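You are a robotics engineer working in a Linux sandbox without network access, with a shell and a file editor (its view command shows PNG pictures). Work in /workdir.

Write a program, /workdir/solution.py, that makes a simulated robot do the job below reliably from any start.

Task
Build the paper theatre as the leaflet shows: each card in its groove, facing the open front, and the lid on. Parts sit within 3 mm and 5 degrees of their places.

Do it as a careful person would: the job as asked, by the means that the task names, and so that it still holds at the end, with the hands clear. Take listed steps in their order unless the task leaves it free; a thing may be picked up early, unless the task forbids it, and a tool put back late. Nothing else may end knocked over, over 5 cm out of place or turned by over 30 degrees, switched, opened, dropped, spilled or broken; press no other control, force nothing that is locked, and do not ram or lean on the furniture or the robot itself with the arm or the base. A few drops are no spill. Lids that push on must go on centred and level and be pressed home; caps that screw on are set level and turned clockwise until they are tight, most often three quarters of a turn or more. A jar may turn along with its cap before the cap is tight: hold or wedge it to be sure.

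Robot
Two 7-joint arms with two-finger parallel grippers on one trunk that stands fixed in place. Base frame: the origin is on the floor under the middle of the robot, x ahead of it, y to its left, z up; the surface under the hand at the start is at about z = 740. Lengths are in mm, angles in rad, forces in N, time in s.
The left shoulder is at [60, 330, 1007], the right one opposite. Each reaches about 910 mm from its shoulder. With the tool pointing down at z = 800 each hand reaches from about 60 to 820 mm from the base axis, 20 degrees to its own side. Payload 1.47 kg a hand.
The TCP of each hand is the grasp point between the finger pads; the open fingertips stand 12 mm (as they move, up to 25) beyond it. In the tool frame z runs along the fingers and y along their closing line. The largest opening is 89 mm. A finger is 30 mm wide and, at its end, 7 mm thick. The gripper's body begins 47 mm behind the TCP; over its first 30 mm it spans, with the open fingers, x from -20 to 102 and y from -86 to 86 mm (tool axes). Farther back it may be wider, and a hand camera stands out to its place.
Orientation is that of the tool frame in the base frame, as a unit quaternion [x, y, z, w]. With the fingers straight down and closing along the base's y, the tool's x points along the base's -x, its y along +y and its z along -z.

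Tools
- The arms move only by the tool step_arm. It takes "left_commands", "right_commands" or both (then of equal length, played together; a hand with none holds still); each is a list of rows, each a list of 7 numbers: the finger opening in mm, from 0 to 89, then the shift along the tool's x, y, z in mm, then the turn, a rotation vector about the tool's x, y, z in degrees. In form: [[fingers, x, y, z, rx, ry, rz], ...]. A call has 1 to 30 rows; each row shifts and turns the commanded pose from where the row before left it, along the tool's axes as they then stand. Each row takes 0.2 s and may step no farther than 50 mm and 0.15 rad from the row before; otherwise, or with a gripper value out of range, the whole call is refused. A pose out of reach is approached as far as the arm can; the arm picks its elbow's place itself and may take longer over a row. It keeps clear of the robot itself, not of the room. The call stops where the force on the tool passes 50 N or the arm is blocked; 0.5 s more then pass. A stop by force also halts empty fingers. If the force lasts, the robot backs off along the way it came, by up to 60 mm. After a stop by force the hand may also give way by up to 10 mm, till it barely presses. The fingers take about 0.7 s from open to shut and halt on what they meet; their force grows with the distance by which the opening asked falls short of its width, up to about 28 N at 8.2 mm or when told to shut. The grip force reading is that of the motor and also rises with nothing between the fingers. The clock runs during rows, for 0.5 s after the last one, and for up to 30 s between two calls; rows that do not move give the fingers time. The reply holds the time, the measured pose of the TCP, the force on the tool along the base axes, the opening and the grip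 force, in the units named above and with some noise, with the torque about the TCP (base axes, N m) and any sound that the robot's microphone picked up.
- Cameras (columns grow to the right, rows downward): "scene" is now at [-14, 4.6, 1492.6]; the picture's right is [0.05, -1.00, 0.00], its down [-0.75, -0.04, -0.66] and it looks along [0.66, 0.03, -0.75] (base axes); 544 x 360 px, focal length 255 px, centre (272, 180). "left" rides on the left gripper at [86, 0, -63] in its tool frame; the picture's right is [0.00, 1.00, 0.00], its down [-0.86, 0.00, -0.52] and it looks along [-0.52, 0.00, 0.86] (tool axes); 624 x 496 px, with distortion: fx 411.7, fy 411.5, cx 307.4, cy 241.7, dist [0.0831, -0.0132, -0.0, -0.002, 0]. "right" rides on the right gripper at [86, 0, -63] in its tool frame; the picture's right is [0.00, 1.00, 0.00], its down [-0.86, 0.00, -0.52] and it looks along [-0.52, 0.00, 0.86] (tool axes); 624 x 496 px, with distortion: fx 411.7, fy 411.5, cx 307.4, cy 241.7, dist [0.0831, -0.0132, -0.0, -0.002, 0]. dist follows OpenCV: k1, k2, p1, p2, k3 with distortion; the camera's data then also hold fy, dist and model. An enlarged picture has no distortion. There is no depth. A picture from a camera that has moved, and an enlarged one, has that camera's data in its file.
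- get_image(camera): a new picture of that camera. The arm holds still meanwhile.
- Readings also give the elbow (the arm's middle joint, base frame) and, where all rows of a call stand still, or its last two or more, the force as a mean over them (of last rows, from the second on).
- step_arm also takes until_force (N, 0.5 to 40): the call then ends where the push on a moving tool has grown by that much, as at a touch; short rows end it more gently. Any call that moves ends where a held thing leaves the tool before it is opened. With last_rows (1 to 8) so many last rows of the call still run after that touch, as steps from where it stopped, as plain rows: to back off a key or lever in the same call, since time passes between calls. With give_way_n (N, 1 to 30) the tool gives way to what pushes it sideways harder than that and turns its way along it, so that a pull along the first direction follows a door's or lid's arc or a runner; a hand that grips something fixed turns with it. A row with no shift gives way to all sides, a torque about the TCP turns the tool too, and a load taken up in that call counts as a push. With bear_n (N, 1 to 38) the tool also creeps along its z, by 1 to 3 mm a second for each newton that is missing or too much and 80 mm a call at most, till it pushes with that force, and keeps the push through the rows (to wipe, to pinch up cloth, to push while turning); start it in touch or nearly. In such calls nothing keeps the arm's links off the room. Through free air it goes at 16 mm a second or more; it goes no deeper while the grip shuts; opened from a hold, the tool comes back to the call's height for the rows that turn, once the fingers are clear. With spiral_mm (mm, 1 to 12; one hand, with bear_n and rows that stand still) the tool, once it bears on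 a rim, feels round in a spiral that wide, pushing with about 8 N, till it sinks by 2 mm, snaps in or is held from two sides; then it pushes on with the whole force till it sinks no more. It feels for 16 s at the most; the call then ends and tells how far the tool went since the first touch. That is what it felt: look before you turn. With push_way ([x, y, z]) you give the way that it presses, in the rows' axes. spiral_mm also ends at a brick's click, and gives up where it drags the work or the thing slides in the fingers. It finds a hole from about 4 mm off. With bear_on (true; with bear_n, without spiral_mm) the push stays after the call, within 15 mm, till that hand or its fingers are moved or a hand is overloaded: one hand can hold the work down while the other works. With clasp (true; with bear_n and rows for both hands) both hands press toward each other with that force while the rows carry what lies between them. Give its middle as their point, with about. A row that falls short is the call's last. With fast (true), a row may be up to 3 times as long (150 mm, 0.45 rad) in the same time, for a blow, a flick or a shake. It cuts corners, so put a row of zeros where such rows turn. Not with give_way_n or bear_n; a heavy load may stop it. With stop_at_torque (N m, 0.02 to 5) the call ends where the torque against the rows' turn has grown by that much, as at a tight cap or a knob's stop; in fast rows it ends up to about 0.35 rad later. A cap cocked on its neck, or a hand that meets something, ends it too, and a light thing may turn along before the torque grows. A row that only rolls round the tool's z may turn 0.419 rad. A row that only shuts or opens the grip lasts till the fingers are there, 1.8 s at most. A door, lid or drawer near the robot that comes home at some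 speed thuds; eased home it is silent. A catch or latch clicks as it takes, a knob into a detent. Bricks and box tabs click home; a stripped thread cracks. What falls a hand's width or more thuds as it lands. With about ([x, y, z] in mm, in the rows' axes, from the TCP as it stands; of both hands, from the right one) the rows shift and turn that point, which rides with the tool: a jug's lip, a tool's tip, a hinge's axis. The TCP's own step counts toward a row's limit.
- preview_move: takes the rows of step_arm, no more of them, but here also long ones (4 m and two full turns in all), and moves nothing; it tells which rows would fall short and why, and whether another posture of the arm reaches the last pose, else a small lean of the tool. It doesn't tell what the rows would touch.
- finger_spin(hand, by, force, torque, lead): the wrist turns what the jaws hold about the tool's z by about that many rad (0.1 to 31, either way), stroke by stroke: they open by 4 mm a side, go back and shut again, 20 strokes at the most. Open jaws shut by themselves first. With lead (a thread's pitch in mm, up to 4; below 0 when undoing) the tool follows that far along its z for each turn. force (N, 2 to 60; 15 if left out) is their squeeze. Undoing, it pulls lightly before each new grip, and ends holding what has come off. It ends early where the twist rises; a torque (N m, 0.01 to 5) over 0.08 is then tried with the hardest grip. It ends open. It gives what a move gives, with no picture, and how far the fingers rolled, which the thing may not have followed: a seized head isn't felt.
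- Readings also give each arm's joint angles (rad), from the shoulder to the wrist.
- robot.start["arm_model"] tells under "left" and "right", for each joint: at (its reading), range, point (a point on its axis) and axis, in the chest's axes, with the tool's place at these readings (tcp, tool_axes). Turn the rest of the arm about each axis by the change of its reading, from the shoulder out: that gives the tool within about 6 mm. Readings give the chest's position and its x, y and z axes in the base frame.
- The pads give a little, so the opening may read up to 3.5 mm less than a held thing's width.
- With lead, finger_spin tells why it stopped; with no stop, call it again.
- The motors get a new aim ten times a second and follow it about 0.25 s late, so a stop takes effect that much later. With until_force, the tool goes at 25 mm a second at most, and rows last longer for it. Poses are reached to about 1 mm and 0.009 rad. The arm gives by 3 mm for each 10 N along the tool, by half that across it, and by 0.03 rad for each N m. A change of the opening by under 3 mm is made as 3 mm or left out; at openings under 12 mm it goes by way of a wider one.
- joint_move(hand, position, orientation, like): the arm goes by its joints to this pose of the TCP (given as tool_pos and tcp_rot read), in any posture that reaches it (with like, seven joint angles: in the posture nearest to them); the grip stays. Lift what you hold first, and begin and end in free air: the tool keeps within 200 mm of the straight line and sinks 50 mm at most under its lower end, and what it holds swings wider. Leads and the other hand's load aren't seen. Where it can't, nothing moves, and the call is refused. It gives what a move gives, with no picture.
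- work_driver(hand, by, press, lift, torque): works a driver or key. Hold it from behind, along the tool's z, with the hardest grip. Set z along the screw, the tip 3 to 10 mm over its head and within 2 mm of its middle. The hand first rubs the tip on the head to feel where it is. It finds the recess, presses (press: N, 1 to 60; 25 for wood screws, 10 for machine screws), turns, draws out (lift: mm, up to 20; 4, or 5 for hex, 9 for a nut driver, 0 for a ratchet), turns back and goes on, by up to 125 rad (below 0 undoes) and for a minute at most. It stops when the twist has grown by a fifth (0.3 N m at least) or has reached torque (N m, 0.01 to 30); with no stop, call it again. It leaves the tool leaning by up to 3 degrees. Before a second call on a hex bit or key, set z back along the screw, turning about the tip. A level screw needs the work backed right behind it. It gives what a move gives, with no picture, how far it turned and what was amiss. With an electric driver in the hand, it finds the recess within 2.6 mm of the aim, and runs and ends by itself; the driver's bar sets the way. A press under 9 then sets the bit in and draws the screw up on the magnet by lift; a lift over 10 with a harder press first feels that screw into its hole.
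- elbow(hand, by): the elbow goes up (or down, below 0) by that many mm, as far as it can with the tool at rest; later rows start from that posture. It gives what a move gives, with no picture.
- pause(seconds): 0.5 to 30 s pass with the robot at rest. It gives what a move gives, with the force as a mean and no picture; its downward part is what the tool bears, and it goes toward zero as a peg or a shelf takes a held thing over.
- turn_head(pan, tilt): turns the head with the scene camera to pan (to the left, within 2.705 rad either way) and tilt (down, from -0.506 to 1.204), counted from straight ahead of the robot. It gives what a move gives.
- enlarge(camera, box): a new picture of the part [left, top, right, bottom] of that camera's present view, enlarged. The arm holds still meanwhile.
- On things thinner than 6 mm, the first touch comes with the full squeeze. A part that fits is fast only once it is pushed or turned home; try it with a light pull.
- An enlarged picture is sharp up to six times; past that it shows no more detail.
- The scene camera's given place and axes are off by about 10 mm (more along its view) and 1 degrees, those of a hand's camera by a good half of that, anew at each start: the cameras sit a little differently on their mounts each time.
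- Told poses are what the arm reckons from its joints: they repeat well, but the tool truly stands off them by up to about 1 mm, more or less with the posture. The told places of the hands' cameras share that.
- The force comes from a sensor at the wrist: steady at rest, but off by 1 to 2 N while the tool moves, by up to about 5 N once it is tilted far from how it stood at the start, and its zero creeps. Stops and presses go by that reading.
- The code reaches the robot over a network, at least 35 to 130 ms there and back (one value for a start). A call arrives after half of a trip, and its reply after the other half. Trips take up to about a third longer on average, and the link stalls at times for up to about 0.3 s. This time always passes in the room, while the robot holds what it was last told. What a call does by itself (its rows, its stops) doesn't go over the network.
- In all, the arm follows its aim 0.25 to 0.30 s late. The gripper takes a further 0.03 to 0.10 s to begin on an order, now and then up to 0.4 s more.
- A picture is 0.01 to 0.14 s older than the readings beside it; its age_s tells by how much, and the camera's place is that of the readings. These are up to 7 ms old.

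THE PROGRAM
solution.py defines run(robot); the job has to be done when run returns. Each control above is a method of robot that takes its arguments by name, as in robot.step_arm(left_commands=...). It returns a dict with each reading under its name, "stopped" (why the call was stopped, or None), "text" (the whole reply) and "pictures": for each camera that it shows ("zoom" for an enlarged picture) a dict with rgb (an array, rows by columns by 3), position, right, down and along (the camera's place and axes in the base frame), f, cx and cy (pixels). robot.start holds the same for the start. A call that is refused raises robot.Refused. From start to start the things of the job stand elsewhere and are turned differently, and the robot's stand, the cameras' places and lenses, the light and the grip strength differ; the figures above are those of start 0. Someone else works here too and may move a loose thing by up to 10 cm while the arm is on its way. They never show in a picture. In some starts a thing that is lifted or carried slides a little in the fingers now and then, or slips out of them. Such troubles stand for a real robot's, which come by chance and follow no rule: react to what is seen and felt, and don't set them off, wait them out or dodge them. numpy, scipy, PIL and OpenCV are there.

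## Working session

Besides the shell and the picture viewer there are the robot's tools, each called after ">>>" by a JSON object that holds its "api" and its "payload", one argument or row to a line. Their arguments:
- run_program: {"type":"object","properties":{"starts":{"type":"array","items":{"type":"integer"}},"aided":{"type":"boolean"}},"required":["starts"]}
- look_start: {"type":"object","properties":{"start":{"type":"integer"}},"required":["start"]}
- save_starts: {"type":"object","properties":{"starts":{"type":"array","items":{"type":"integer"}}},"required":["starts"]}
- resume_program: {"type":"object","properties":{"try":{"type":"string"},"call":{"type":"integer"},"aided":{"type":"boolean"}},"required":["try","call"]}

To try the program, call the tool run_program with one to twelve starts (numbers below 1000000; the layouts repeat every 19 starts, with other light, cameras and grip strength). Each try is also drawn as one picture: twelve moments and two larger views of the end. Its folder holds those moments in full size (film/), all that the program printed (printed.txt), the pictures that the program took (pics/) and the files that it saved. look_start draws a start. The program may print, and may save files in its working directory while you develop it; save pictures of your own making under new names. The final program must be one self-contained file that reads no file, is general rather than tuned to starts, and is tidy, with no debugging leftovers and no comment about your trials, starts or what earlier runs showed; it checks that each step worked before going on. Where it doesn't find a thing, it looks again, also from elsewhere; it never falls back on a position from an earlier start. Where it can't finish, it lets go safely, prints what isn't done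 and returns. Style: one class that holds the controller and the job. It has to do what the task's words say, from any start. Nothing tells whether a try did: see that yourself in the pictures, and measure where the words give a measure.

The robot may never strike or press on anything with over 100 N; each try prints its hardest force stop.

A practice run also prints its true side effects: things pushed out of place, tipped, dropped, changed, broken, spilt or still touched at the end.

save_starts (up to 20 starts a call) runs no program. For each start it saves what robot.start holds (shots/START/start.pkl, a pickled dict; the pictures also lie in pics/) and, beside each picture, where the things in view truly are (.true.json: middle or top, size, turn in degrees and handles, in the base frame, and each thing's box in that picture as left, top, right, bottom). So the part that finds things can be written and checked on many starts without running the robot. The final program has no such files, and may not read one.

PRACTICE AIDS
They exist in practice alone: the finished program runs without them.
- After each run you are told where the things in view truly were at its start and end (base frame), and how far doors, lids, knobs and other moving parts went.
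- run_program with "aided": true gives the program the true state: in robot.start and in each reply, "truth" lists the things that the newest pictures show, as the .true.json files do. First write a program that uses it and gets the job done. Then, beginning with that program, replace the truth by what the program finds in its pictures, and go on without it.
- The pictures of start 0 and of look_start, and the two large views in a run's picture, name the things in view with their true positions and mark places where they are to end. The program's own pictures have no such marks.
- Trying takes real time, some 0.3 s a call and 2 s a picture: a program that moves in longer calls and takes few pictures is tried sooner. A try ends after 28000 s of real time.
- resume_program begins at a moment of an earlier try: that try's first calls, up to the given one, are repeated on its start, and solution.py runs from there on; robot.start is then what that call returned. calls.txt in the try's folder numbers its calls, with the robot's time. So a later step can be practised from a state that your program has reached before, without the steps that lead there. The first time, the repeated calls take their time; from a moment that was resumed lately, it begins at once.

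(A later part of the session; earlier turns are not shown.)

```bash
cd /workdir/dev; cat p3_ctrl.py p4_vision.py
```

```text
class Theatre:
    """The controller and the job. A step that another try may mend raises RuntimeError."""

    def __init__(self, robot):
        self.robot = robot
        self.state = robot.start
        self.opening = {hand: OPEN for hand in SIDE}
        self.aim = {hand: self.tool(hand) for hand in SIDE}
        self.arm = {hand: self.measure_arm(hand) for hand in SIDE}
        self.mount = {camera: np.eye(4) for camera in ("scene", *SIDE)}
        self.gains = dict.fromkeys(self.mount)
        self.models = {"case": case_model(), "lid": lid_model()}
        for name in ORDER:
            self.models[name] = card_model(name, in_stand=False)
            self.models["standing " + name] = card_model(name, in_stand=True)
        for board, stands in STANDS.items():
            self.models[board] = board_model(stands)
        self.card_holds = card_holds()
        self.overview, self.tiles = None, []
        self.place = {}
        self.waiting = list(ORDER)
        self.table, self.edge_places = upright((BODY[0][1][0], 0, TABLE), 0), None
        self.last_seen, self.tried = None, []

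    # ------------------------------------------------------------------ arms

    def measure_arm(self, hand):
        """Shoulder, greatest stretch, and the wrist's place behind and beside the tool."""
        model = self.robot.start["arm_model"][hand]
        points, axis = np.array(model["point"]), np.array(model["axis"][6])
        wrist = points[5] - model["tcp"]
        return {"shoulder": points[1] + self.robot.start["chest position"],
                "stretch": norm(points[3] - points[1]) + norm(points[4] - points[3]),
                "behind": abs(wrist @ axis), "beside": norm(np.cross(wrist, axis))}

    def tool(self, hand):
        pose = frame(self.state[hand + "_tool_pos"])
        pose[:3, :3] = Rotation.from_quat(self.state[hand + "_tcp_rot"]).as_matrix()
        return pose

    def spare_reach(self, hand, pose):
        arm, axis = self.arm[hand], pose[..., :3, 2]
        line = pose[..., :3, 3] - arm["behind"] * axis - arm["shoulder"]
        across = norm(np.cross(line, axis), axis=-1) - arm["beside"]
        return arm["stretch"] - 13.0 - np.hypot((line * axis).sum(-1), across)

    def can_reach(self, hand, poses):
        """Which poses are neither too far off nor too near the shoulder, and within the roll's range."""
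        line = poses[..., :3, 3] - self.arm[hand]["shoulder"]
        wrist = (line - self.arm[hand]["behind"] * poses[..., :3, 2])[..., :2]
        facing = (poses[..., :2, 0] * wrist).sum(-1) / norm(wrist, axis=-1)
        return ((self.spare_reach(hand, poses) > 0) & (facing > -0.94)
                & (np.minimum(norm(wrist, axis=-1), norm(line[..., :2], axis=-1)) > 235))

    def way_is_open(self, hand, *poses):
        """Asks the robot whether the arm would get through the poses."""
        rows = [[float(value) for value in row] for row in self.rows(hand, poses, 200.0, 30.0)]
        try:
            return "fall short" not in self.robot.preview_move(**{hand + "_commands": rows})["text"]
        except self.robot.Refused:
            return False

    def leaned(self, hand, pose, outward=None, about=None):
        """The pose with the wrist leaned toward the shoulder just as far as reach asks."""
        if outward is None:
            outward = pose[:3, 3] - self.arm[hand]["shoulder"]
        axis = np.cross(outward, UP)
        for lean in np.arange(0.0, 45.0, 0.5):
            trial = turned(pose, axis / norm(axis) * lean, about)
            if self.spare_reach(hand, trial) >= 0:
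                return trial
        raise RuntimeError(f"a place is out of the {hand} arm's reach")

    def split(self, hand, pose):
        """Position, tilt, yaw and wrist roll; the yaw is counted on through the roll's range."""
        axis = np.cross(-UP, pose[:3, 2])
        tilt = axis / max(norm(axis), 1e-9) * np.degrees(np.arccos(np.clip(-pose[2, 2], -1, 1)))
        line = pose[:3, 3] - self.arm[hand]["shoulder"]
        bearing = heading(line)
        roll = wrap(yaw_of(turned(pose, -tilt)) - bearing - 180.0)
        return np.r_[pose[:3, 3], tilt, bearing + 180.0 + roll], roll

    def rows(self, hand, poses, step, turn=8.0):
        """Rows of step_arm that lead through the poses."""
        last = self.aim[hand]
        start, roll = self.split(hand, last)
        joint = SIDE[hand] * np.degrees(self.state[hand + "_joint angles"][6])
        start[6] += 360.0 * round((joint - roll) / 360.0)
        rows = []
        for pose in poses:
            end = self.split(hand, pose)[0]
            if abs(wrap(end[6] - start[6])) < 20:
                end[6] = start[6] + wrap(end[6] - start[6])
            way = end - start
            count = int(np.ceil(max(norm(way[:3]) / step, (norm(way[3:6]) + abs(way[6])) / turn, 1)))
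            for i in range(1, count + 1):
                at = start + way * i / count
                here = turned(pointing_down(at[:3], at[6]), at[3:6])
                change = inv(last) @ here
                rows.append([self.opening[hand], *change[:3, 3], *turn_of(change)])
                last = here
            start = end
        return rows

    def play(self, hand, rows, **options):
        for first in range(0, len(rows), 30):
            part = [[float(value) for value in row] for row in rows[first:first + 30]]
            self.state = self.robot.step_arm(**{hand + "_commands": part}, **options)
            if self.state["stopped"]:
                return False
        return True

    def still(self, hand, count=2):
        return [[self.opening[hand], 0, 0, 0, 0, 0, 0]] * count

    def track(self, hand, aim):
        """Notes the commanded pose, which lies within the arm's resolution of the measured one."""
        tool = self.tool(hand)
        self.aim[hand] = shifted(turned(tool, np.clip(turn_of(aim @ inv(tool)), -0.33, 0.33)),
                                 np.clip(aim[:3, 3] - tool[:3, 3], -0.65, 0.65))

    def move(self, hand, *poses, step=40.0, until=None):
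        """Goes through the poses; False where a touch or a loss ended the move early."""
        options = {"until_force": until} if until else {}
        carrying = self.holds(hand)
        arrived = self.play(hand, self.rows(hand, poses, step) + self.still(hand), **options)
        if not arrived:
            self.rest()
        self.track(hand, poses[-1])
        if carrying:
            self.last_seen = self.tool(hand)[:3, 3]
        if arrived and not until and (apart(poses[-1], self.tool(hand)) > (8, 3)).any():
            raise RuntimeError(f"the {hand} arm fell short of its aim")
        return arrived

    def rest(self, seconds=0.5):
        self.state = self.robot.pause(seconds=seconds)

    def grip(self, hand, opening):
        self.opening[hand] = opening
        self.play(hand, self.still(hand, 4))
        return self.state[hand + "_finger_gap"]

    def holds(self, hand):
        return self.opening[hand] == 0 and self.state[hand + "_finger_gap"] > 0.5

    def let_go(self, hand):
        """Lowers what a hand holds until it rests, opens the fingers and draws back."""
        if self.holds(hand):
            drop = max(self.aim[hand][2, 3] - TABLE - FINGERTIP, 0)
            self.move(hand, shifted(self.aim[hand], -drop * UP), step=5, until=4)
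        if self.opening[hand] == 0:
            self.grip(hand, self.state[hand + "_finger_gap"] + 18)
        self.move(hand, self.leaned(hand, self.aim[hand] @ frame((0, 0, -35))), step=10)

    def parking(self, hand):
        return pointing_down((540, 500 * SIDE[hand], TABLE + 290), 90 * SIDE[hand])

    def unfold(self, hand):
        """From any posture to the parking place, with the elbow up and the wrist mid-range."""
        pose = self.parking(hand)
        try:
            self.state = self.robot.joint_move(
                hand=hand, position=pose[:3, 3].tolist(),
                orientation=Rotation.from_matrix(pose[:3, :3]).as_quat().tolist(),
                like=[-0.25, 0.15, -0.1, 1.75, 0.0, 1.25, -1.9])
        except self.robot.Refused:
            pass
        self.track(hand, pose)
        self.move(hand, pose)

    # --------------------------------------------------------------- cameras

    def view(self, camera, picture):
        told = frame(picture["position"])
        axes = np.column_stack([picture[axis] for axis in ("right", "down", "along")])
        told[:3, :3] = Rotation.from_matrix(axes).as_matrix()
        view = {"camera": camera, "told": told, "tones": {},
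                "image": cv2.GaussianBlur(picture["rgb"].astype(np.float32), (0, 0), 0.7),
                "focal": np.array([picture["f"], picture.get("fy", picture["f"])]),
                "centre": np.array([picture["cx"], picture["cy"]]) - 0.5,
                "dist": picture.get("dist", np.zeros(5)),
                "grippers": [(self.tool(hand), gripper_boxes(self.state[hand + "_finger_gap"]))
                             for hand in SIDE]}
        if self.gains[camera] is None:
            self.gains[camera] = white_balance(view)
        if self.gains[camera] is not None:
            view["image"] *= self.gains[camera]
        return view

    def look(self, camera):
        return self.view(camera, self.robot.get_image(camera=camera)["pictures"][camera])

    def eye(self, view):
        return view["told"] @ self.mount[view["camera"]]

    def zoom(self, point, width):
        """The scene camera's enlarged view of a field that wide around a point."""
        local = carry(inv(self.eye(self.overview)), point)
        size = np.array(self.overview["image"].shape[1::-1])
        half = size / size[0] * min(width / 2 * self.overview["focal"][0] / local[2], size[0] / 2)
        middle = np.clip(project(self.overview, local), half, size - half)
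        box = [int(round(value)) for value in (*(middle - half), *(middle + half))]
        return self.view("scene", self.robot.enlarge(camera="scene", box=box)["pictures"]["zoom"])

    def unhidden(self, view, eye, points, things):
        """Which points are not hidden by the things or by the grippers."""
        solids = [(at, self.models[thing]["boxes"]) for thing, at in things] + view["grippers"]
        return ~np.any([hidden(carry(inv(at), points), carry(inv(at), eye[:3, 3]), boxes)
                        for at, boxes in solids], 0)

    def scan(self, view, name, guess, span, step, turns, axes, screens):
        """Scores shifts along two axes and turns about the third; gives the peaks, the best first."""
        model, seen = self.models[name], inv(self.eye(view))
        blur = max(0.45 * step * view["focal"][0] / norm(carry(seen, guess[:3, 3])), 1.0)
        line_up = np.arange(-span, span + 0.01, step)
        shifts = np.stack(np.meshgrid(line_up, line_up), -1).reshape(-1, 2) @ axes[:, :2].T
        moved = (shifts @ seen[:3, :3].T).astype(np.float32)[:, None]
        probes = model.get("probes")
        maps = ([cv2.GaussianBlur(tone(view, colour), (0, 0), blur) for colour, _, _ in probes]
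                if probes else edge_field(view, blur))
        results = []
        for turn in turns:
            pose = turned(guess, axes[:, 2] * turn)
            local = seen @ pose
            if probes:
                score = sum(weight * sample(image, project(view, carry(local, points) + moved)).mean(1)
                            for image, (_, points, weight) in zip(maps, probes))
            else:
                shown = self.unhidden(view, self.eye(view), carry(pose, model["points"]), [(name, pose), *screens])
                chosen = np.flatnonzero(shown & (model["bold"] | (blur < 2.5)))[::2]
                if len(chosen) < 8:
                    continue
                points = carry(local, model["points"][chosen])
                way = project(view, points + model["along"][chosen] @ local[:3, :3].T) - project(view, points)
                angle = 2 * np.arctan2(way[:, 1], way[:, 0])
                wanted = -np.column_stack([np.cos(angle), np.sin(angle)])
                score = (sample(maps, project(view, points + moved)) * wanted).sum(2).mean(1)
            square = score.reshape(len(line_up), -1)
            peaks = np.flatnonzero(square >= cv2.dilate(square, np.ones((5, 5))))
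            results += [(score[i], shifted(pose, shifts[i])) for i in peaks[np.argsort(-score[peaks])[:5]]]
        return sorted(results, key=lambda result: -result[0])

    def locate(self, view, name, guess, span, swing, spread, lifts=(0,), axes=np.eye(3), screens=()):
        """Looks for a part within span mm and swing degrees of a guess.

        Gives how sure the find is, from 0 to 1, and the pose that fits the picture best.
        """
        step, tries = (8.0, 30 if name == "case" else 4) if span > 60 else (4.0, 3)
        turns = np.linspace(-swing, swing, 2 * int(np.ceil(swing / (7.5 if swing > 30 else 5.0))) + 1)
        found = self.scan(view, name, guess, 0, 2.0, [0], axes, screens)
        for lift in lifts:
            picked = []
            for _, pose in self.scan(view, name, shifted(guess, axes[:, 2] * lift), span, step, turns, axes, screens):
                if len(picked) < tries and all((apart(other, pose) > (15, 16)).any() for other in picked):
                    picked.append(pose)
                    found += self.scan(view, name, pose, step + 2, 2.0, range(-6, 7, 2), axes, screens)[:1]
        found = sorted(found, key=lambda result: -result[0])[:4 + len(lifts)]
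        best = 0.0, guess
        for (score, pose), reaches in product(found, ((8, 5, 3, 2), (4, 3, 3, 2))):
            if score > 0.65 * found[0][0]:
                (pose,), (share,), _ = self.fit([view], [(name, pose, spread)], reaches=reaches, screens=screens)
                sure = share * min(score / self.models[name]["full"], 1.0)
                best = max(best, (sure, pose), key=lambda result: result[0])
        return best

    def match(self, view, eye, name, pose, things, reach):
        """Pairs the part's edge samples that should be in sight with edges in the picture."""
        model, local = self.models[name], inv(eye) @ pose
        points = model["points"]
        pixels = project(view, carry(local, points))
        shown = ((pixels > reach + 4) & (pixels < np.array(view["image"].shape[1::-1]) - reach - 5)).all(1)
        shown &= self.unhidden(view, eye, carry(pose, points), things)
        if "faces" in model:
            facing = np.einsum("nfk,nk->nf", model["faces"], inv(local)[:3, 3] - points) > 0
            shown &= facing[:, 0] != facing[:, 1]
        if not shown.any():
            return None
        points, pixels = points[shown], pixels[shown]
        normals = (project(view, carry(local, points + model["along"][shown])) - pixels)[:, ::-1] * (-1, 1)
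        normals /= norm(normals, axis=1, keepdims=True) + 1e-9
        toward = project(view, carry(local, points + model["toward"][shown])) - pixels
        offset, weight = find_edges(view, model, pixels, normals, np.sign((toward * normals).sum(1)), reach)
        return points, pixels + offset[:, None] * normals, normals, weight

    def fit(self, views, parts, loose=None, reaches=(8, 5, 3, 2), screens=()):
        """Fits parts, given as (name, pose, spread), and the cameras' mounts to the views' edges.

        Gives the poses, the share of each part's edges that were found, and the mounts.
        Screens are further (name, pose) that only hide things; loose is the mounts' spread.
        """
        cameras = sorted({view["camera"] for view in views})
        origins = [pose for _, pose, _ in parts] + [self.mount[camera] for camera in cameras]
        spread = np.concatenate([spread for _, _, spread in parts]
                                + [(loose or {}).get(camera, FIXED) for camera in cameras])
        change = np.zeros(len(spread))

        def placed(values):
            return [origin @ frame(v[:3], v[3:]) for origin, v in zip(origins, values.reshape(-1, 6))]

        def eye_of(view, poses):
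            return view["told"] @ poses[len(parts) + cameras.index(view["camera"])]

        def misses(values):
            poses = placed(values)
            return np.concatenate([
                ((project(view, carry(inv(eye_of(view, poses)) @ poses[i], points)) - pixels) * normals).sum(1)
                for view, i, (points, pixels, normals, _) in pairs])

        for reach in reaches:
            poses = placed(change)
            things = [(part[0], pose) for part, pose in zip(parts, poses)] + list(screens)
            pairs = [(view, i, self.match(view, eye_of(view, poses), part[0], poses[i], things, reach))
                     for view in views for i, part in enumerate(parts)]
            pairs = [pair for pair in pairs if pair[2] is not None]
            if not pairs:
                return origins[:len(parts)], [0.0] * len(parts), self.mount
            strength = np.concatenate([pair[2][3] for pair in pairs])
            miss = misses(change)
            slopes = np.column_stack([(misses(change + nudge) - miss) / 0.01
                                      for nudge in np.eye(len(change)) * 0.01])
            step = np.zeros(len(change))
            for scale in (0.5 * reach, 0.35 * reach, 0.25 * reach, 0.25 * reach):
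                weight = strength / (1 + ((miss + slopes @ step) / scale) ** 2) ** 2 / 0.5
                step = -np.linalg.solve(slopes.T @ (slopes * weight[:, None]) + np.diag(spread ** -2.0),
                                        slopes.T @ (miss * weight) + change / spread ** 2)
            change += step
        good = (np.abs(misses(change)) < 1.2) & (strength > 0)
        owner = np.concatenate([np.full(len(pair[2][3]), pair[1]) for pair in pairs])
        shares = [good[owner == i].sum() / max((owner == i).sum(), 20) for i in range(len(parts))]
        poses = placed(change)
        return poses[:len(parts)], shares, {**self.mount, **dict(zip(cameras, poses[len(parts):]))}
```

```bash
cd /workdir/dev; cat p5_job.py p7_main.py
```

```text
    # --------------------------------------------------------- finding parts

    def nearer_hand(self, pose):
        return min(SIDE, key=lambda hand: norm(pose[:3, 3] - self.arm[hand]["shoulder"]))

    def park(self, hand):
        try:
            if norm(self.tool(hand)[:3, 3] - self.parking(hand)[:3, 3]) > 10:
                self.travel(hand, self.parking(hand))
        except RuntimeError:
            self.unfold(hand)
        if np.abs(np.array(self.state[hand + "_joint angles"])[[0, 2, 4]]).max() > 1.0:
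            self.unfold(hand)

    def park_hands(self):
        for hand in sorted(SIDE, key=lambda hand: self.tool(hand)[2, 3]):
            self.park(hand)

    def way_to(self, hand, pose):
        """Up, across above everything on the table, and down to a pose."""
        return [self.leaned(hand, shifted(end, UP * (TRAVEL - end[2, 3])))
                for end in (self.tool(hand), pose) if end[2, 3] < TRAVEL - 5] + [pose]

    def travel(self, hand, pose):
        return self.move(hand, *self.way_to(hand, pose))

    def hover(self, hand, point, yaw, aside=0.0, back=20.0):
        """Brings the hand over a point so that its camera has what lies below in view."""
        self.park(OTHER[hand])
        self.travel(hand, self.leaned(hand, pointing_down(point, yaw) @ frame((back, aside, 0))))
        return self.look(hand)

    def survey(self, by_hand=False):
        """Pictures of the whole table, each with the place that it shows."""
        if by_hand:
            zones = [(x, y, TABLE + 290) for y in (450, 200, -50, -300) for x in (450, 680)]
            self.tiles = [(self.hover("left" if y > 0 else "right", (x, y, z), 180), (x, y))
                          for x, y, z in zones]
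        self.park_hands()
        if not by_hand:
            self.tiles = [(self.zoom((640, y, TABLE + 40), 640), (640, y)) for y in (420, 80, -260)]

    def sightings(self, name):
        """Yields where a part seems to be: by the last survey first, then by new ones."""
        height = {"case": 0.0, "lid": BOARD + LID_HEIGHT}.get(name, BOARD + CARD[2])
        swing = 180 if name in ("case", "lid") else 60
        for attempt in range(4):
            if attempt:
                self.survey(by_hand=attempt == 2)
            jitter = upright((3 * attempt, 3 * attempt, TABLE + height), 2 * attempt - 90)
            lifts = np.arange(-attempt, attempt + 1) * 12
            sure, pose = max((self.locate(view, name, shifted(jitter, (*zone, 0)), 260, swing, ROUGH, lifts)
                              for view, zone in self.tiles), key=lambda result: result[0])
            if sure > (0.5 if attempt < 2 else 0.35):
                yield levelled(pose, TABLE + height)
        raise RuntimeError(f"the {name} was not found")

    def calibrate(self, hand):
        """Looks at the case from four sides, for its place and for how the hand's camera sits."""
        views, seen = [], []
        case, lifts = self.place["case"], np.arange(-45, 46, 4.5)
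        for yaw, aside in ((90, 40), (150, -40), (210, 40), (270, -40))[::SIDE[hand]]:
            views.append(self.hover(hand, carry(case, UP * (CASE_Z + 135)), yaw, aside))
            sure, pose = self.locate(views[-1], "case", case, 56, 15, ROUGH, lifts)
            if sure < 0.7:
                return False
            seen.append(pose)
            case, lifts = levelled(pose), pose[2, 3] - TABLE + np.arange(-9, 10, 4.5)
        terms = np.vstack([np.c_[view["told"][:3, :3], -np.eye(3)[:, :2]] for view in views])
        gaps = np.concatenate([UP * TABLE - pose[:3, 3] for pose in seen])
        solution = np.linalg.lstsq(terms, gaps, rcond=None)[0]
        if np.abs(terms @ solution - gaps).max() > 3:
            return False
        self.mount[hand] = shifted(self.mount[hand], solution[:3])
        case = upright((*solution[3:], TABLE), yaw_of(case))
        (case,), (share,), self.mount = self.fit(views, [("case", case, STANDING * (1, 1, 0.05, 1, 1, 1))],
                                                 loose={hand: UNKNOWN_MOUNT}, reaches=(8, 6, 4, 3, 2))
        self.place["case"] = case
        return share > 0.7

    def calibrate_head(self):
        """Sets the head's camera by the case, whose place a hand has just measured."""
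        case = self.place["case"]
        self.park_hands()
        view = self.zoom(carry(case, UP * 50), 400)
        sure, seen = self.locate(view, "case", case, 56, 10, ROUGH, lifts=range(-36, 37, 9))
        if sure < 0.6:
            return False
        shift = view["told"][:3, :3].T @ (case[:3, 3] - seen[:3, 3])
        self.mount["scene"] = shifted(self.mount["scene"], shift)
        _, (share,), self.mount = self.fit([view], [("case", case, FIXED)], loose={"scene": UNKNOWN_MOUNT * 2})
        return share > 0.6

    # -------------------------------------------------------------- the case

    def work_place(self):
        """A bare place that both hands reach well, with a clear way to it from the case."""
        view, start = self.look("scene"), self.place["case"][:3, 3]
        corner, cell = np.array([250.0, -350.0, TABLE]), 5.0
        grid = corner + cell * np.stack(np.mgrid[:130, :160, :1], -1)[:, :, 0]
        wooden = sample(tone(view, "wood"), project(view, carry(inv(self.eye(view)), grid)))
        bare = (cv2.blur(wooden, (5, 5)) > 0.3) | (norm(grid - start, axis=2) < 100)
        room = cell * cv2.distanceTransform(bare.astype(np.uint8), cv2.DIST_L2, 5)

        def cost(spot):
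            way = sample(room, (line(start, spot, 12) - corner)[:, 1::-1] / cell)
            there = room[tuple(((spot - corner)[:2] / cell).astype(int))]
            return norm(spot[:2] - (450, 30)) + 8 * max(110 - there, 0) + 4 * max(95 - way.min(), 0)

        return upright(min(grid[30:70:2, 40:120:2].reshape(-1, 3), key=cost), -90)

    def wall_hold(self, hand, goal):
        """The handiest hold on a wall of the case for carrying it to the goal."""
        case, options = self.place["case"], []
        level, side = CASE_Z - 8, (CASE_X + RIB_X) / 2
        for point, yaw, bother in (((0, (CASE_Y + WALL_Y) / 2, level), 0, 0),
                                   ((side, 12, level), 90, 80), ((-side, 12, level), 90, 80)):
            for flip in (0, 180):
                pose = case @ pointing_down(point, yaw + flip)
                along = pose[:3, 0] * np.sign(pose[:3, 0] @ (pose[:3, 3] - self.arm[hand]["shoulder"]))
                try:
                    hold = inv(case) @ shifted(self.leaned(hand, shifted(pose, UP * 40), along), UP * -40)
                except RuntimeError:
                    continue
                (first, roll), (last, end_roll) = (self.split(hand, at @ hold) for at in (case, goal))
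                strain = 10 * max(abs(roll) - 140, abs(end_roll) - 140, 0)
                options.append((bother + strain + 10 * norm(first[3:6]) + abs(last[6] - first[6]) / 2,
                                hold, last[6] - first[6]))
        if not options:
            raise RuntimeError("the case is out of reach")
        return min(options, key=lambda option: option[0])[1:]

    def carry_case(self, hand, goal):
        case = self.place["case"]
        hold, turn = self.wall_hold(hand, goal)
        self.opening[hand] = 34.0
        self.travel(hand, shifted(case @ hold, UP * 42))
        if self.move(hand, case @ hold, step=5, until=5) and self.grip(hand, 0.0) > 3:
            way = [upright(case[:3, 3] + (goal - case)[:3, 3] * part + UP * 20, yaw_of(case) + turn * part)
                   for part in np.linspace(0, 1, int(abs(turn) / 5) + 12)]
            if self.move(hand, *[pose @ hold for pose in way], step=12):
                self.move(hand, goal @ hold, step=4, until=8)
            self.place["case"] = levelled(self.tool(hand) @ inv(hold))
        self.grip(hand, 34.0)
        self.move(hand, self.tool(hand) @ frame((0, 0, -45)), step=15)
        self.opening[hand] = OPEN

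    def set_out_case(self):
        """Stands the case between the hands with its open front toward the robot."""
        for _ in range(3):
            for case in self.sightings("case"):
                self.place["case"], hand = case, self.nearer_hand(case)
                if self.calibrate(hand) and self.calibrate_head():
                    break
            goal = self.work_place()
            self.carry_case(hand, goal)
            if all(self.calibrate(hand) for hand in (hand, OTHER[hand])):
                if (apart(goal, self.place["case"]) < (40, 15)).all() and self.calibrate_head():
                    return
            self.survey()
        raise RuntimeError("the case could not be set out")

    # ------------------------------------------------------ taking and aiming

    def find(self, name, offset, spread):
        """The hand for a part and the part's pose, as that hand sees it from an offset."""
        for pose in self.sightings(name):
            for _ in range(3):
                hand = self.nearer_hand(pose)
                self.opening[hand] = OPEN
                yaw = 180 if name == "lid" else yaw_of(pose) + (180 if hand == "left" else 0)
                view = self.hover(hand, carry(pose, offset), yaw)
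                sure, seen = self.locate(view, name, pose, 48, 25, spread)
                if sure < 0.6:
                    break
                if (apart(pose, seen) < (15, 12)).all():
                    return hand, seen
                pose = levelled(seen, pose[2, 3])

    def sight(self, hand, name, held):
        """Measures the case and the part held over it, with the head and the hand at once.

        Gives the part's pose in the hand, or None where the two were not both made out.
        """
        case, part = levelled(self.place["case"]), self.tool(hand) @ held
        views = [self.zoom(carry(case, UP * 95), 380), self.look(hand)]
        if name == "lid":
            spread = BY_KNOB
            _, part = self.locate(views[1], name, part, 8, 15, spread, lifts=(-10, -5, 0), axes=part[:3, :3])
        else:
            spread = PINCHED
            _, part = self.locate(views[0], name, part, 24, 25, spread, axes=part[:3, [2, 0, 1]])
        sure, case = self.locate(views[0], "case", case, 12, 5, STANDING, screens=[(name, part)])
        if sure < 0.55:
            wide = self.zoom(carry(case, UP * 50), 640)
            sure, case = self.locate(wide, "case", case, 136, 60, STANDING, screens=[(name, part)])
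            if sure > 0.5:
                self.place["case"] = levelled(case)
            return None
        (case, part), shares, _ = self.fit(views, [("case", levelled(case), STANDING), (name, part, spread)],
                                           loose={"scene": KNOWN_MOUNT}, reaches=(8, 6, 4, 3, 2, 2))
        self.note("sight", name, shares, inv(case) @ part, inv(self.tool(hand)) @ part, case)
        if min(shares) < 0.6:
            return None
        self.place["case"] = case
        return inv(self.tool(hand)) @ part

    def line_up(self, hand, name, held, goal):
        """Steers the held part to a pose in the case's frame; gives its pose in the hand."""
        clearance = 22.0
        for attempt in range(8):
            aim = self.place["case"] @ shifted(goal, UP * clearance)
            if apart(aim, self.tool(hand) @ held)[0] > 50:
                self.travel(hand, aim @ inv(held))
            else:
                self.move(hand, aim @ inv(held), step=8)
            if not self.holds(hand):
                raise RuntimeError(f"the {name} slipped out of the fingers")
            seen = self.sight(hand, name, held)
            if seen is None:
                clearance = 24.0 + 3 * attempt
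                continue
            held = seen
            if (apart(self.place["case"] @ goal, self.tool(hand) @ held) < (2.5, 1.5)).all():
                return held
            clearance = 0.0
        raise RuntimeError(f"the {name} could not be lined up with the case")

    def lead(self, hand, held, poses, step, until):
        """Leads the held part through poses in the case's frame, up to a touch."""
        return self.move(hand, *[self.place["case"] @ pose @ inv(held) for pose in poses], step=step, until=until)

    # ------------------------------------------------------------- the cards

    def take_card(self, name):
        """Draws a card from its stand; gives the hand and the card's pose in it."""
        hand, card = self.find("standing " + name, (0, -50, 125), LEANING)
        self.last_seen, hold = card[:3, 3], edge_hold(0, 180 if hand == "left" else 0)
        grasp = self.leaned(hand, card @ hold, card[:3, 1], carry(card, (0, 0, -CARD[2])))
        self.opening[hand] = 30.0 + 2.5 * apart(card @ hold, grasp)[1]
        self.move(hand, self.leaned(hand, grasp @ frame((0, 0, -35))))
        if not self.move(hand, grasp, step=5, until=4) or not 0.6 < self.grip(hand, 0.0) < 4:
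            self.let_go(hand)
            raise RuntimeError(f"the {name} card was missed")
        self.move(hand, self.leaned(hand, grasp @ frame((0, 0, -25))), step=5)
        return hand, inv(hold)

    def insert_card(self, name, hand, held):
        """Dips one corner into the groove, draws it to the wall, and levels the card going down."""
        groove = GROOVES[ORDER.index(name)]

        def dipped(gap, height, tilt=4.0):
            corner = (WALL_X - gap + min(height, 0) * np.tan(np.radians(tilt)), groove, CASE_Z + height)
            return frame(corner, (0, tilt, 0)) @ frame((-CARD[0], 0, CARD[2]))

        for attempt in range(5):
            held = self.line_up(hand, name, held, dipped(2.6, 5))
            level = frame((0, groove, CASE_Z + CARD[2] - 16))
            tips = carry(level @ inv(held), [(-15, 0, FINGERTIP), (15, 0, FINGERTIP)])[:, 2].min() - CASE_Z
            push = 0.3 + 0.4 * attempt
            if (self.lead(hand, held, [dipped(2.6, 5), dipped(2.6, -4)], 1.5, 3.5)
                    and self.lead(hand, held, [dipped(-push, -4), dipped(-push, -12)], 1.5, 7)
                    and self.lead(hand, held, [level, shifted(level, UP * (2.5 - tips))], 4, 9)):
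                self.grip(hand, 20.0)
                return
            self.note("blocked", name, inv(self.place["case"]) @ self.tool(hand) @ held)
            depth = CASE_Z + CARD[2] - (inv(self.place["case"]) @ self.tool(hand) @ held)[2, 3]
            self.move(hand, shifted(self.aim[hand], UP * (depth + 25)), step=5)
        raise RuntimeError(f"the {name} card would not go into its groove")

    def seat(self, name):
        return frame((0, GROOVES[ORDER.index(name)], FLOOR + CARD[2]))

    def card_is_seated(self, name):
        view = self.zoom(carry(self.place["case"], UP * 60), 350)
        _, case = self.locate(view, "case", levelled(self.place["case"]), 12, 5, STANDING)
        (case, card), shares, _ = self.fit([view], [("case", case, STANDING),
                                                    (name, case @ self.seat(name), SLOTTED)])
        self.note("seated", name, shares, inv(case) @ card)
        return min(shares) > 0.5 and (apart(case @ self.seat(name), card) < (2.5, 2)).all()

    def install_card(self, name):
        """Brings a card into its groove, from its stand or from wherever it has got to."""
        self.last_seen = dict(self.things(None))[name][:3, 3]
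        for attempt in range(6):
            try:
                self.insert_card(name, *(self.regain_card(name) if attempt else self.take_card(name)))
            except RuntimeError as trouble:
                print(f"Trying again, as {trouble}.")
            self.park_hands()
            if not any(map(self.holds, SIDE)) and self.card_is_seated(name):
                self.models["case"]["boxes"].append(carry(self.seat(name), [-CARD, CARD]))
                self.waiting.remove(name)
                return
        raise LookupError(f"the {name} card could not be seated")

    # --------------------------------------------------------------- the lid

    def find_fallen_lid(self):
        """Searches for the lid on the table, on the case and leaning on it; gives a hand and its pose."""
        self.check_places()
        case = levelled(self.place["case"])
        for zone in self.zones():
            views = self.look_around(zone, (-100, 0, 100))
            guesses = [(upright((*zone[:2], TABLE + 18), 0), 200)]
            if norm((case[:3, 3] - zone)[:2]) < 250:
                guesses += [(case @ frame(UP * (CASE_Z + 8)), 56)]
                guesses += [(case @ upright(0, yaw) @ frame((0, -105, 65), (50, 0, 0)), 56) for yaw in range(0, 360, 90)]
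            sure, lid = max((self.locate(view, "lid", guess, span, 180, FALLEN, axes=guess[:3, :3])
                             for view in views for guess, span in guesses), key=lambda result: result[0])
            (lid,), (share,), _ = self.fit(views, [("lid", lid, FALLEN)], reaches=(14, 8, 5, 3, 2), screens=self.things("lid"))
            self.note("fallen lid", sure, share, lid)
            if min(sure, share) > 0.55:
                self.last_seen = lid[:3, 3]
                return self.nearer_hand(lid), lid
        raise LookupError("the lid was not found")

    def take_lid(self, hand, lid):
        """Lifts the lid by its knob; gives the lid's pose in the hand."""
        case = self.place["case"]
        outline = np.stack(np.mgrid[-45:116:20, -90:91:20, :1], -1).reshape(-1, 3)

        def cost(hold):
            beside = np.abs(carry(inv(case) @ lid @ hold, outline))[:, :2] - (CASE_X, CASE_Y)
            rolls = [abs(self.split(hand, at @ hold)[1]) for at in (lid, case)]
            return max(rolls) + 20 * max(10 - beside.max(1).min(), 0)

        hold = min((pointing_down(UP * (FINGERTIP + 2), yaw) for yaw in range(0, 360, 15)), key=cost)
        self.opening[hand] = 50.0
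        self.park(OTHER[hand])
        self.travel(hand, lid @ shifted(hold, UP * 35))
        if not self.move(hand, lid @ hold, step=5, until=5) or not 15 < self.grip(hand, 0.0) < 28:
            self.let_go(hand)
            raise RuntimeError("the lid was missed")
        self.move(hand, shifted(lid @ hold, UP * 20), step=5)
        return inv(hold)

    def put_lid_on(self, hand, held):
        """Hooks a back corner of the lid over the case's, draws it snug, levels and presses it."""
        def dipped(gap, height, tilt=3.0):
            corner = frame((CASE_X + gap, CASE_Y + gap, CASE_Z + height), (-tilt, tilt, 0))
            return corner @ frame((-CASE_X - LID_PLAY, -CASE_Y - LID_PLAY, LID_HEIGHT))

        for attempt in range(5):
            held = self.line_up(hand, "lid", held, dipped(3, 5))
            pull = 0.2 + 0.3 * attempt
            if (self.lead(hand, held, [dipped(3, 5), dipped(3, -3.5)], 1.5, 4)
                    and self.lead(hand, held, [dipped(-pull, -3.5), dipped(-pull, -3.5, 1.5), dipped(-pull, -3.5, 0)], 1, 8)):
                self.lead(hand, held, [shifted(LID_HOME, UP * 3), shifted(LID_HOME, UP * -7)], 1, 15)
                self.note("lid down", inv(self.place["case"]) @ self.tool(hand) @ held)
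                self.grip(hand, 50.0)
                return
            self.note("blocked lid", inv(self.place["case"]) @ self.tool(hand) @ held)
            self.move(hand, shifted(self.aim[hand], UP * 25), step=5)
        raise RuntimeError("the lid would not go on")

    def lid_is_on(self, hand):
        self.opening[hand], home = OPEN, self.place["case"] @ LID_HOME
        view = self.hover(hand, carry(home, UP * 146), 180)
        sure, lid = self.locate(view, "lid", home, 12, 5, ROUGH)
        self.note("lid on", sure, inv(home) @ lid)
        return sure > 0.6 and (apart(home, lid) < (2.4, 1.5)).all()

    def install_lid(self):
        hand, self.last_seen = self.nearer_hand(self.place["lid"]), self.place["lid"][:3, 3]
        for attempt in range(6):
            try:
                hand, lid = self.find_fallen_lid() if attempt else self.find("lid", UP * 170, STANDING)
                self.put_lid_on(hand, self.take_lid(hand, lid))
            except RuntimeError as trouble:
                print(f"Trying again, as {trouble}.")
                if self.holds(hand):
                    self.let_go(hand)
            if self.lid_is_on(hand):
                return
        raise LookupError("the lid could not be put on")

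    # ----------------------------------------------------------------- the job

    def get_ready(self):
        for hand in SIDE:
            self.unfold(hand)
        self.state = self.robot.turn_head(pan=0.1, tilt=0.85)
        self.overview = self.look("scene")
        self.survey()
        self.set_out_case()
        self.survey()
        self.note_places()

    def build(self):
        try:
            self.get_ready()
            for name in ORDER:
                self.install_card(name)
            self.install_lid()
            print("The theatre is built.")
        except Exception as trouble:
            print(f"Given up, as {trouble}. Not in place: {', '.join([*self.waiting, 'lid'])}.")
        for hand in SIDE:
            with suppress(RuntimeError, self.robot.Refused):
                if self.holds(hand):
                    self.let_go(hand)
                self.park(hand)


def run(robot):
    Theatre(robot).build()
```

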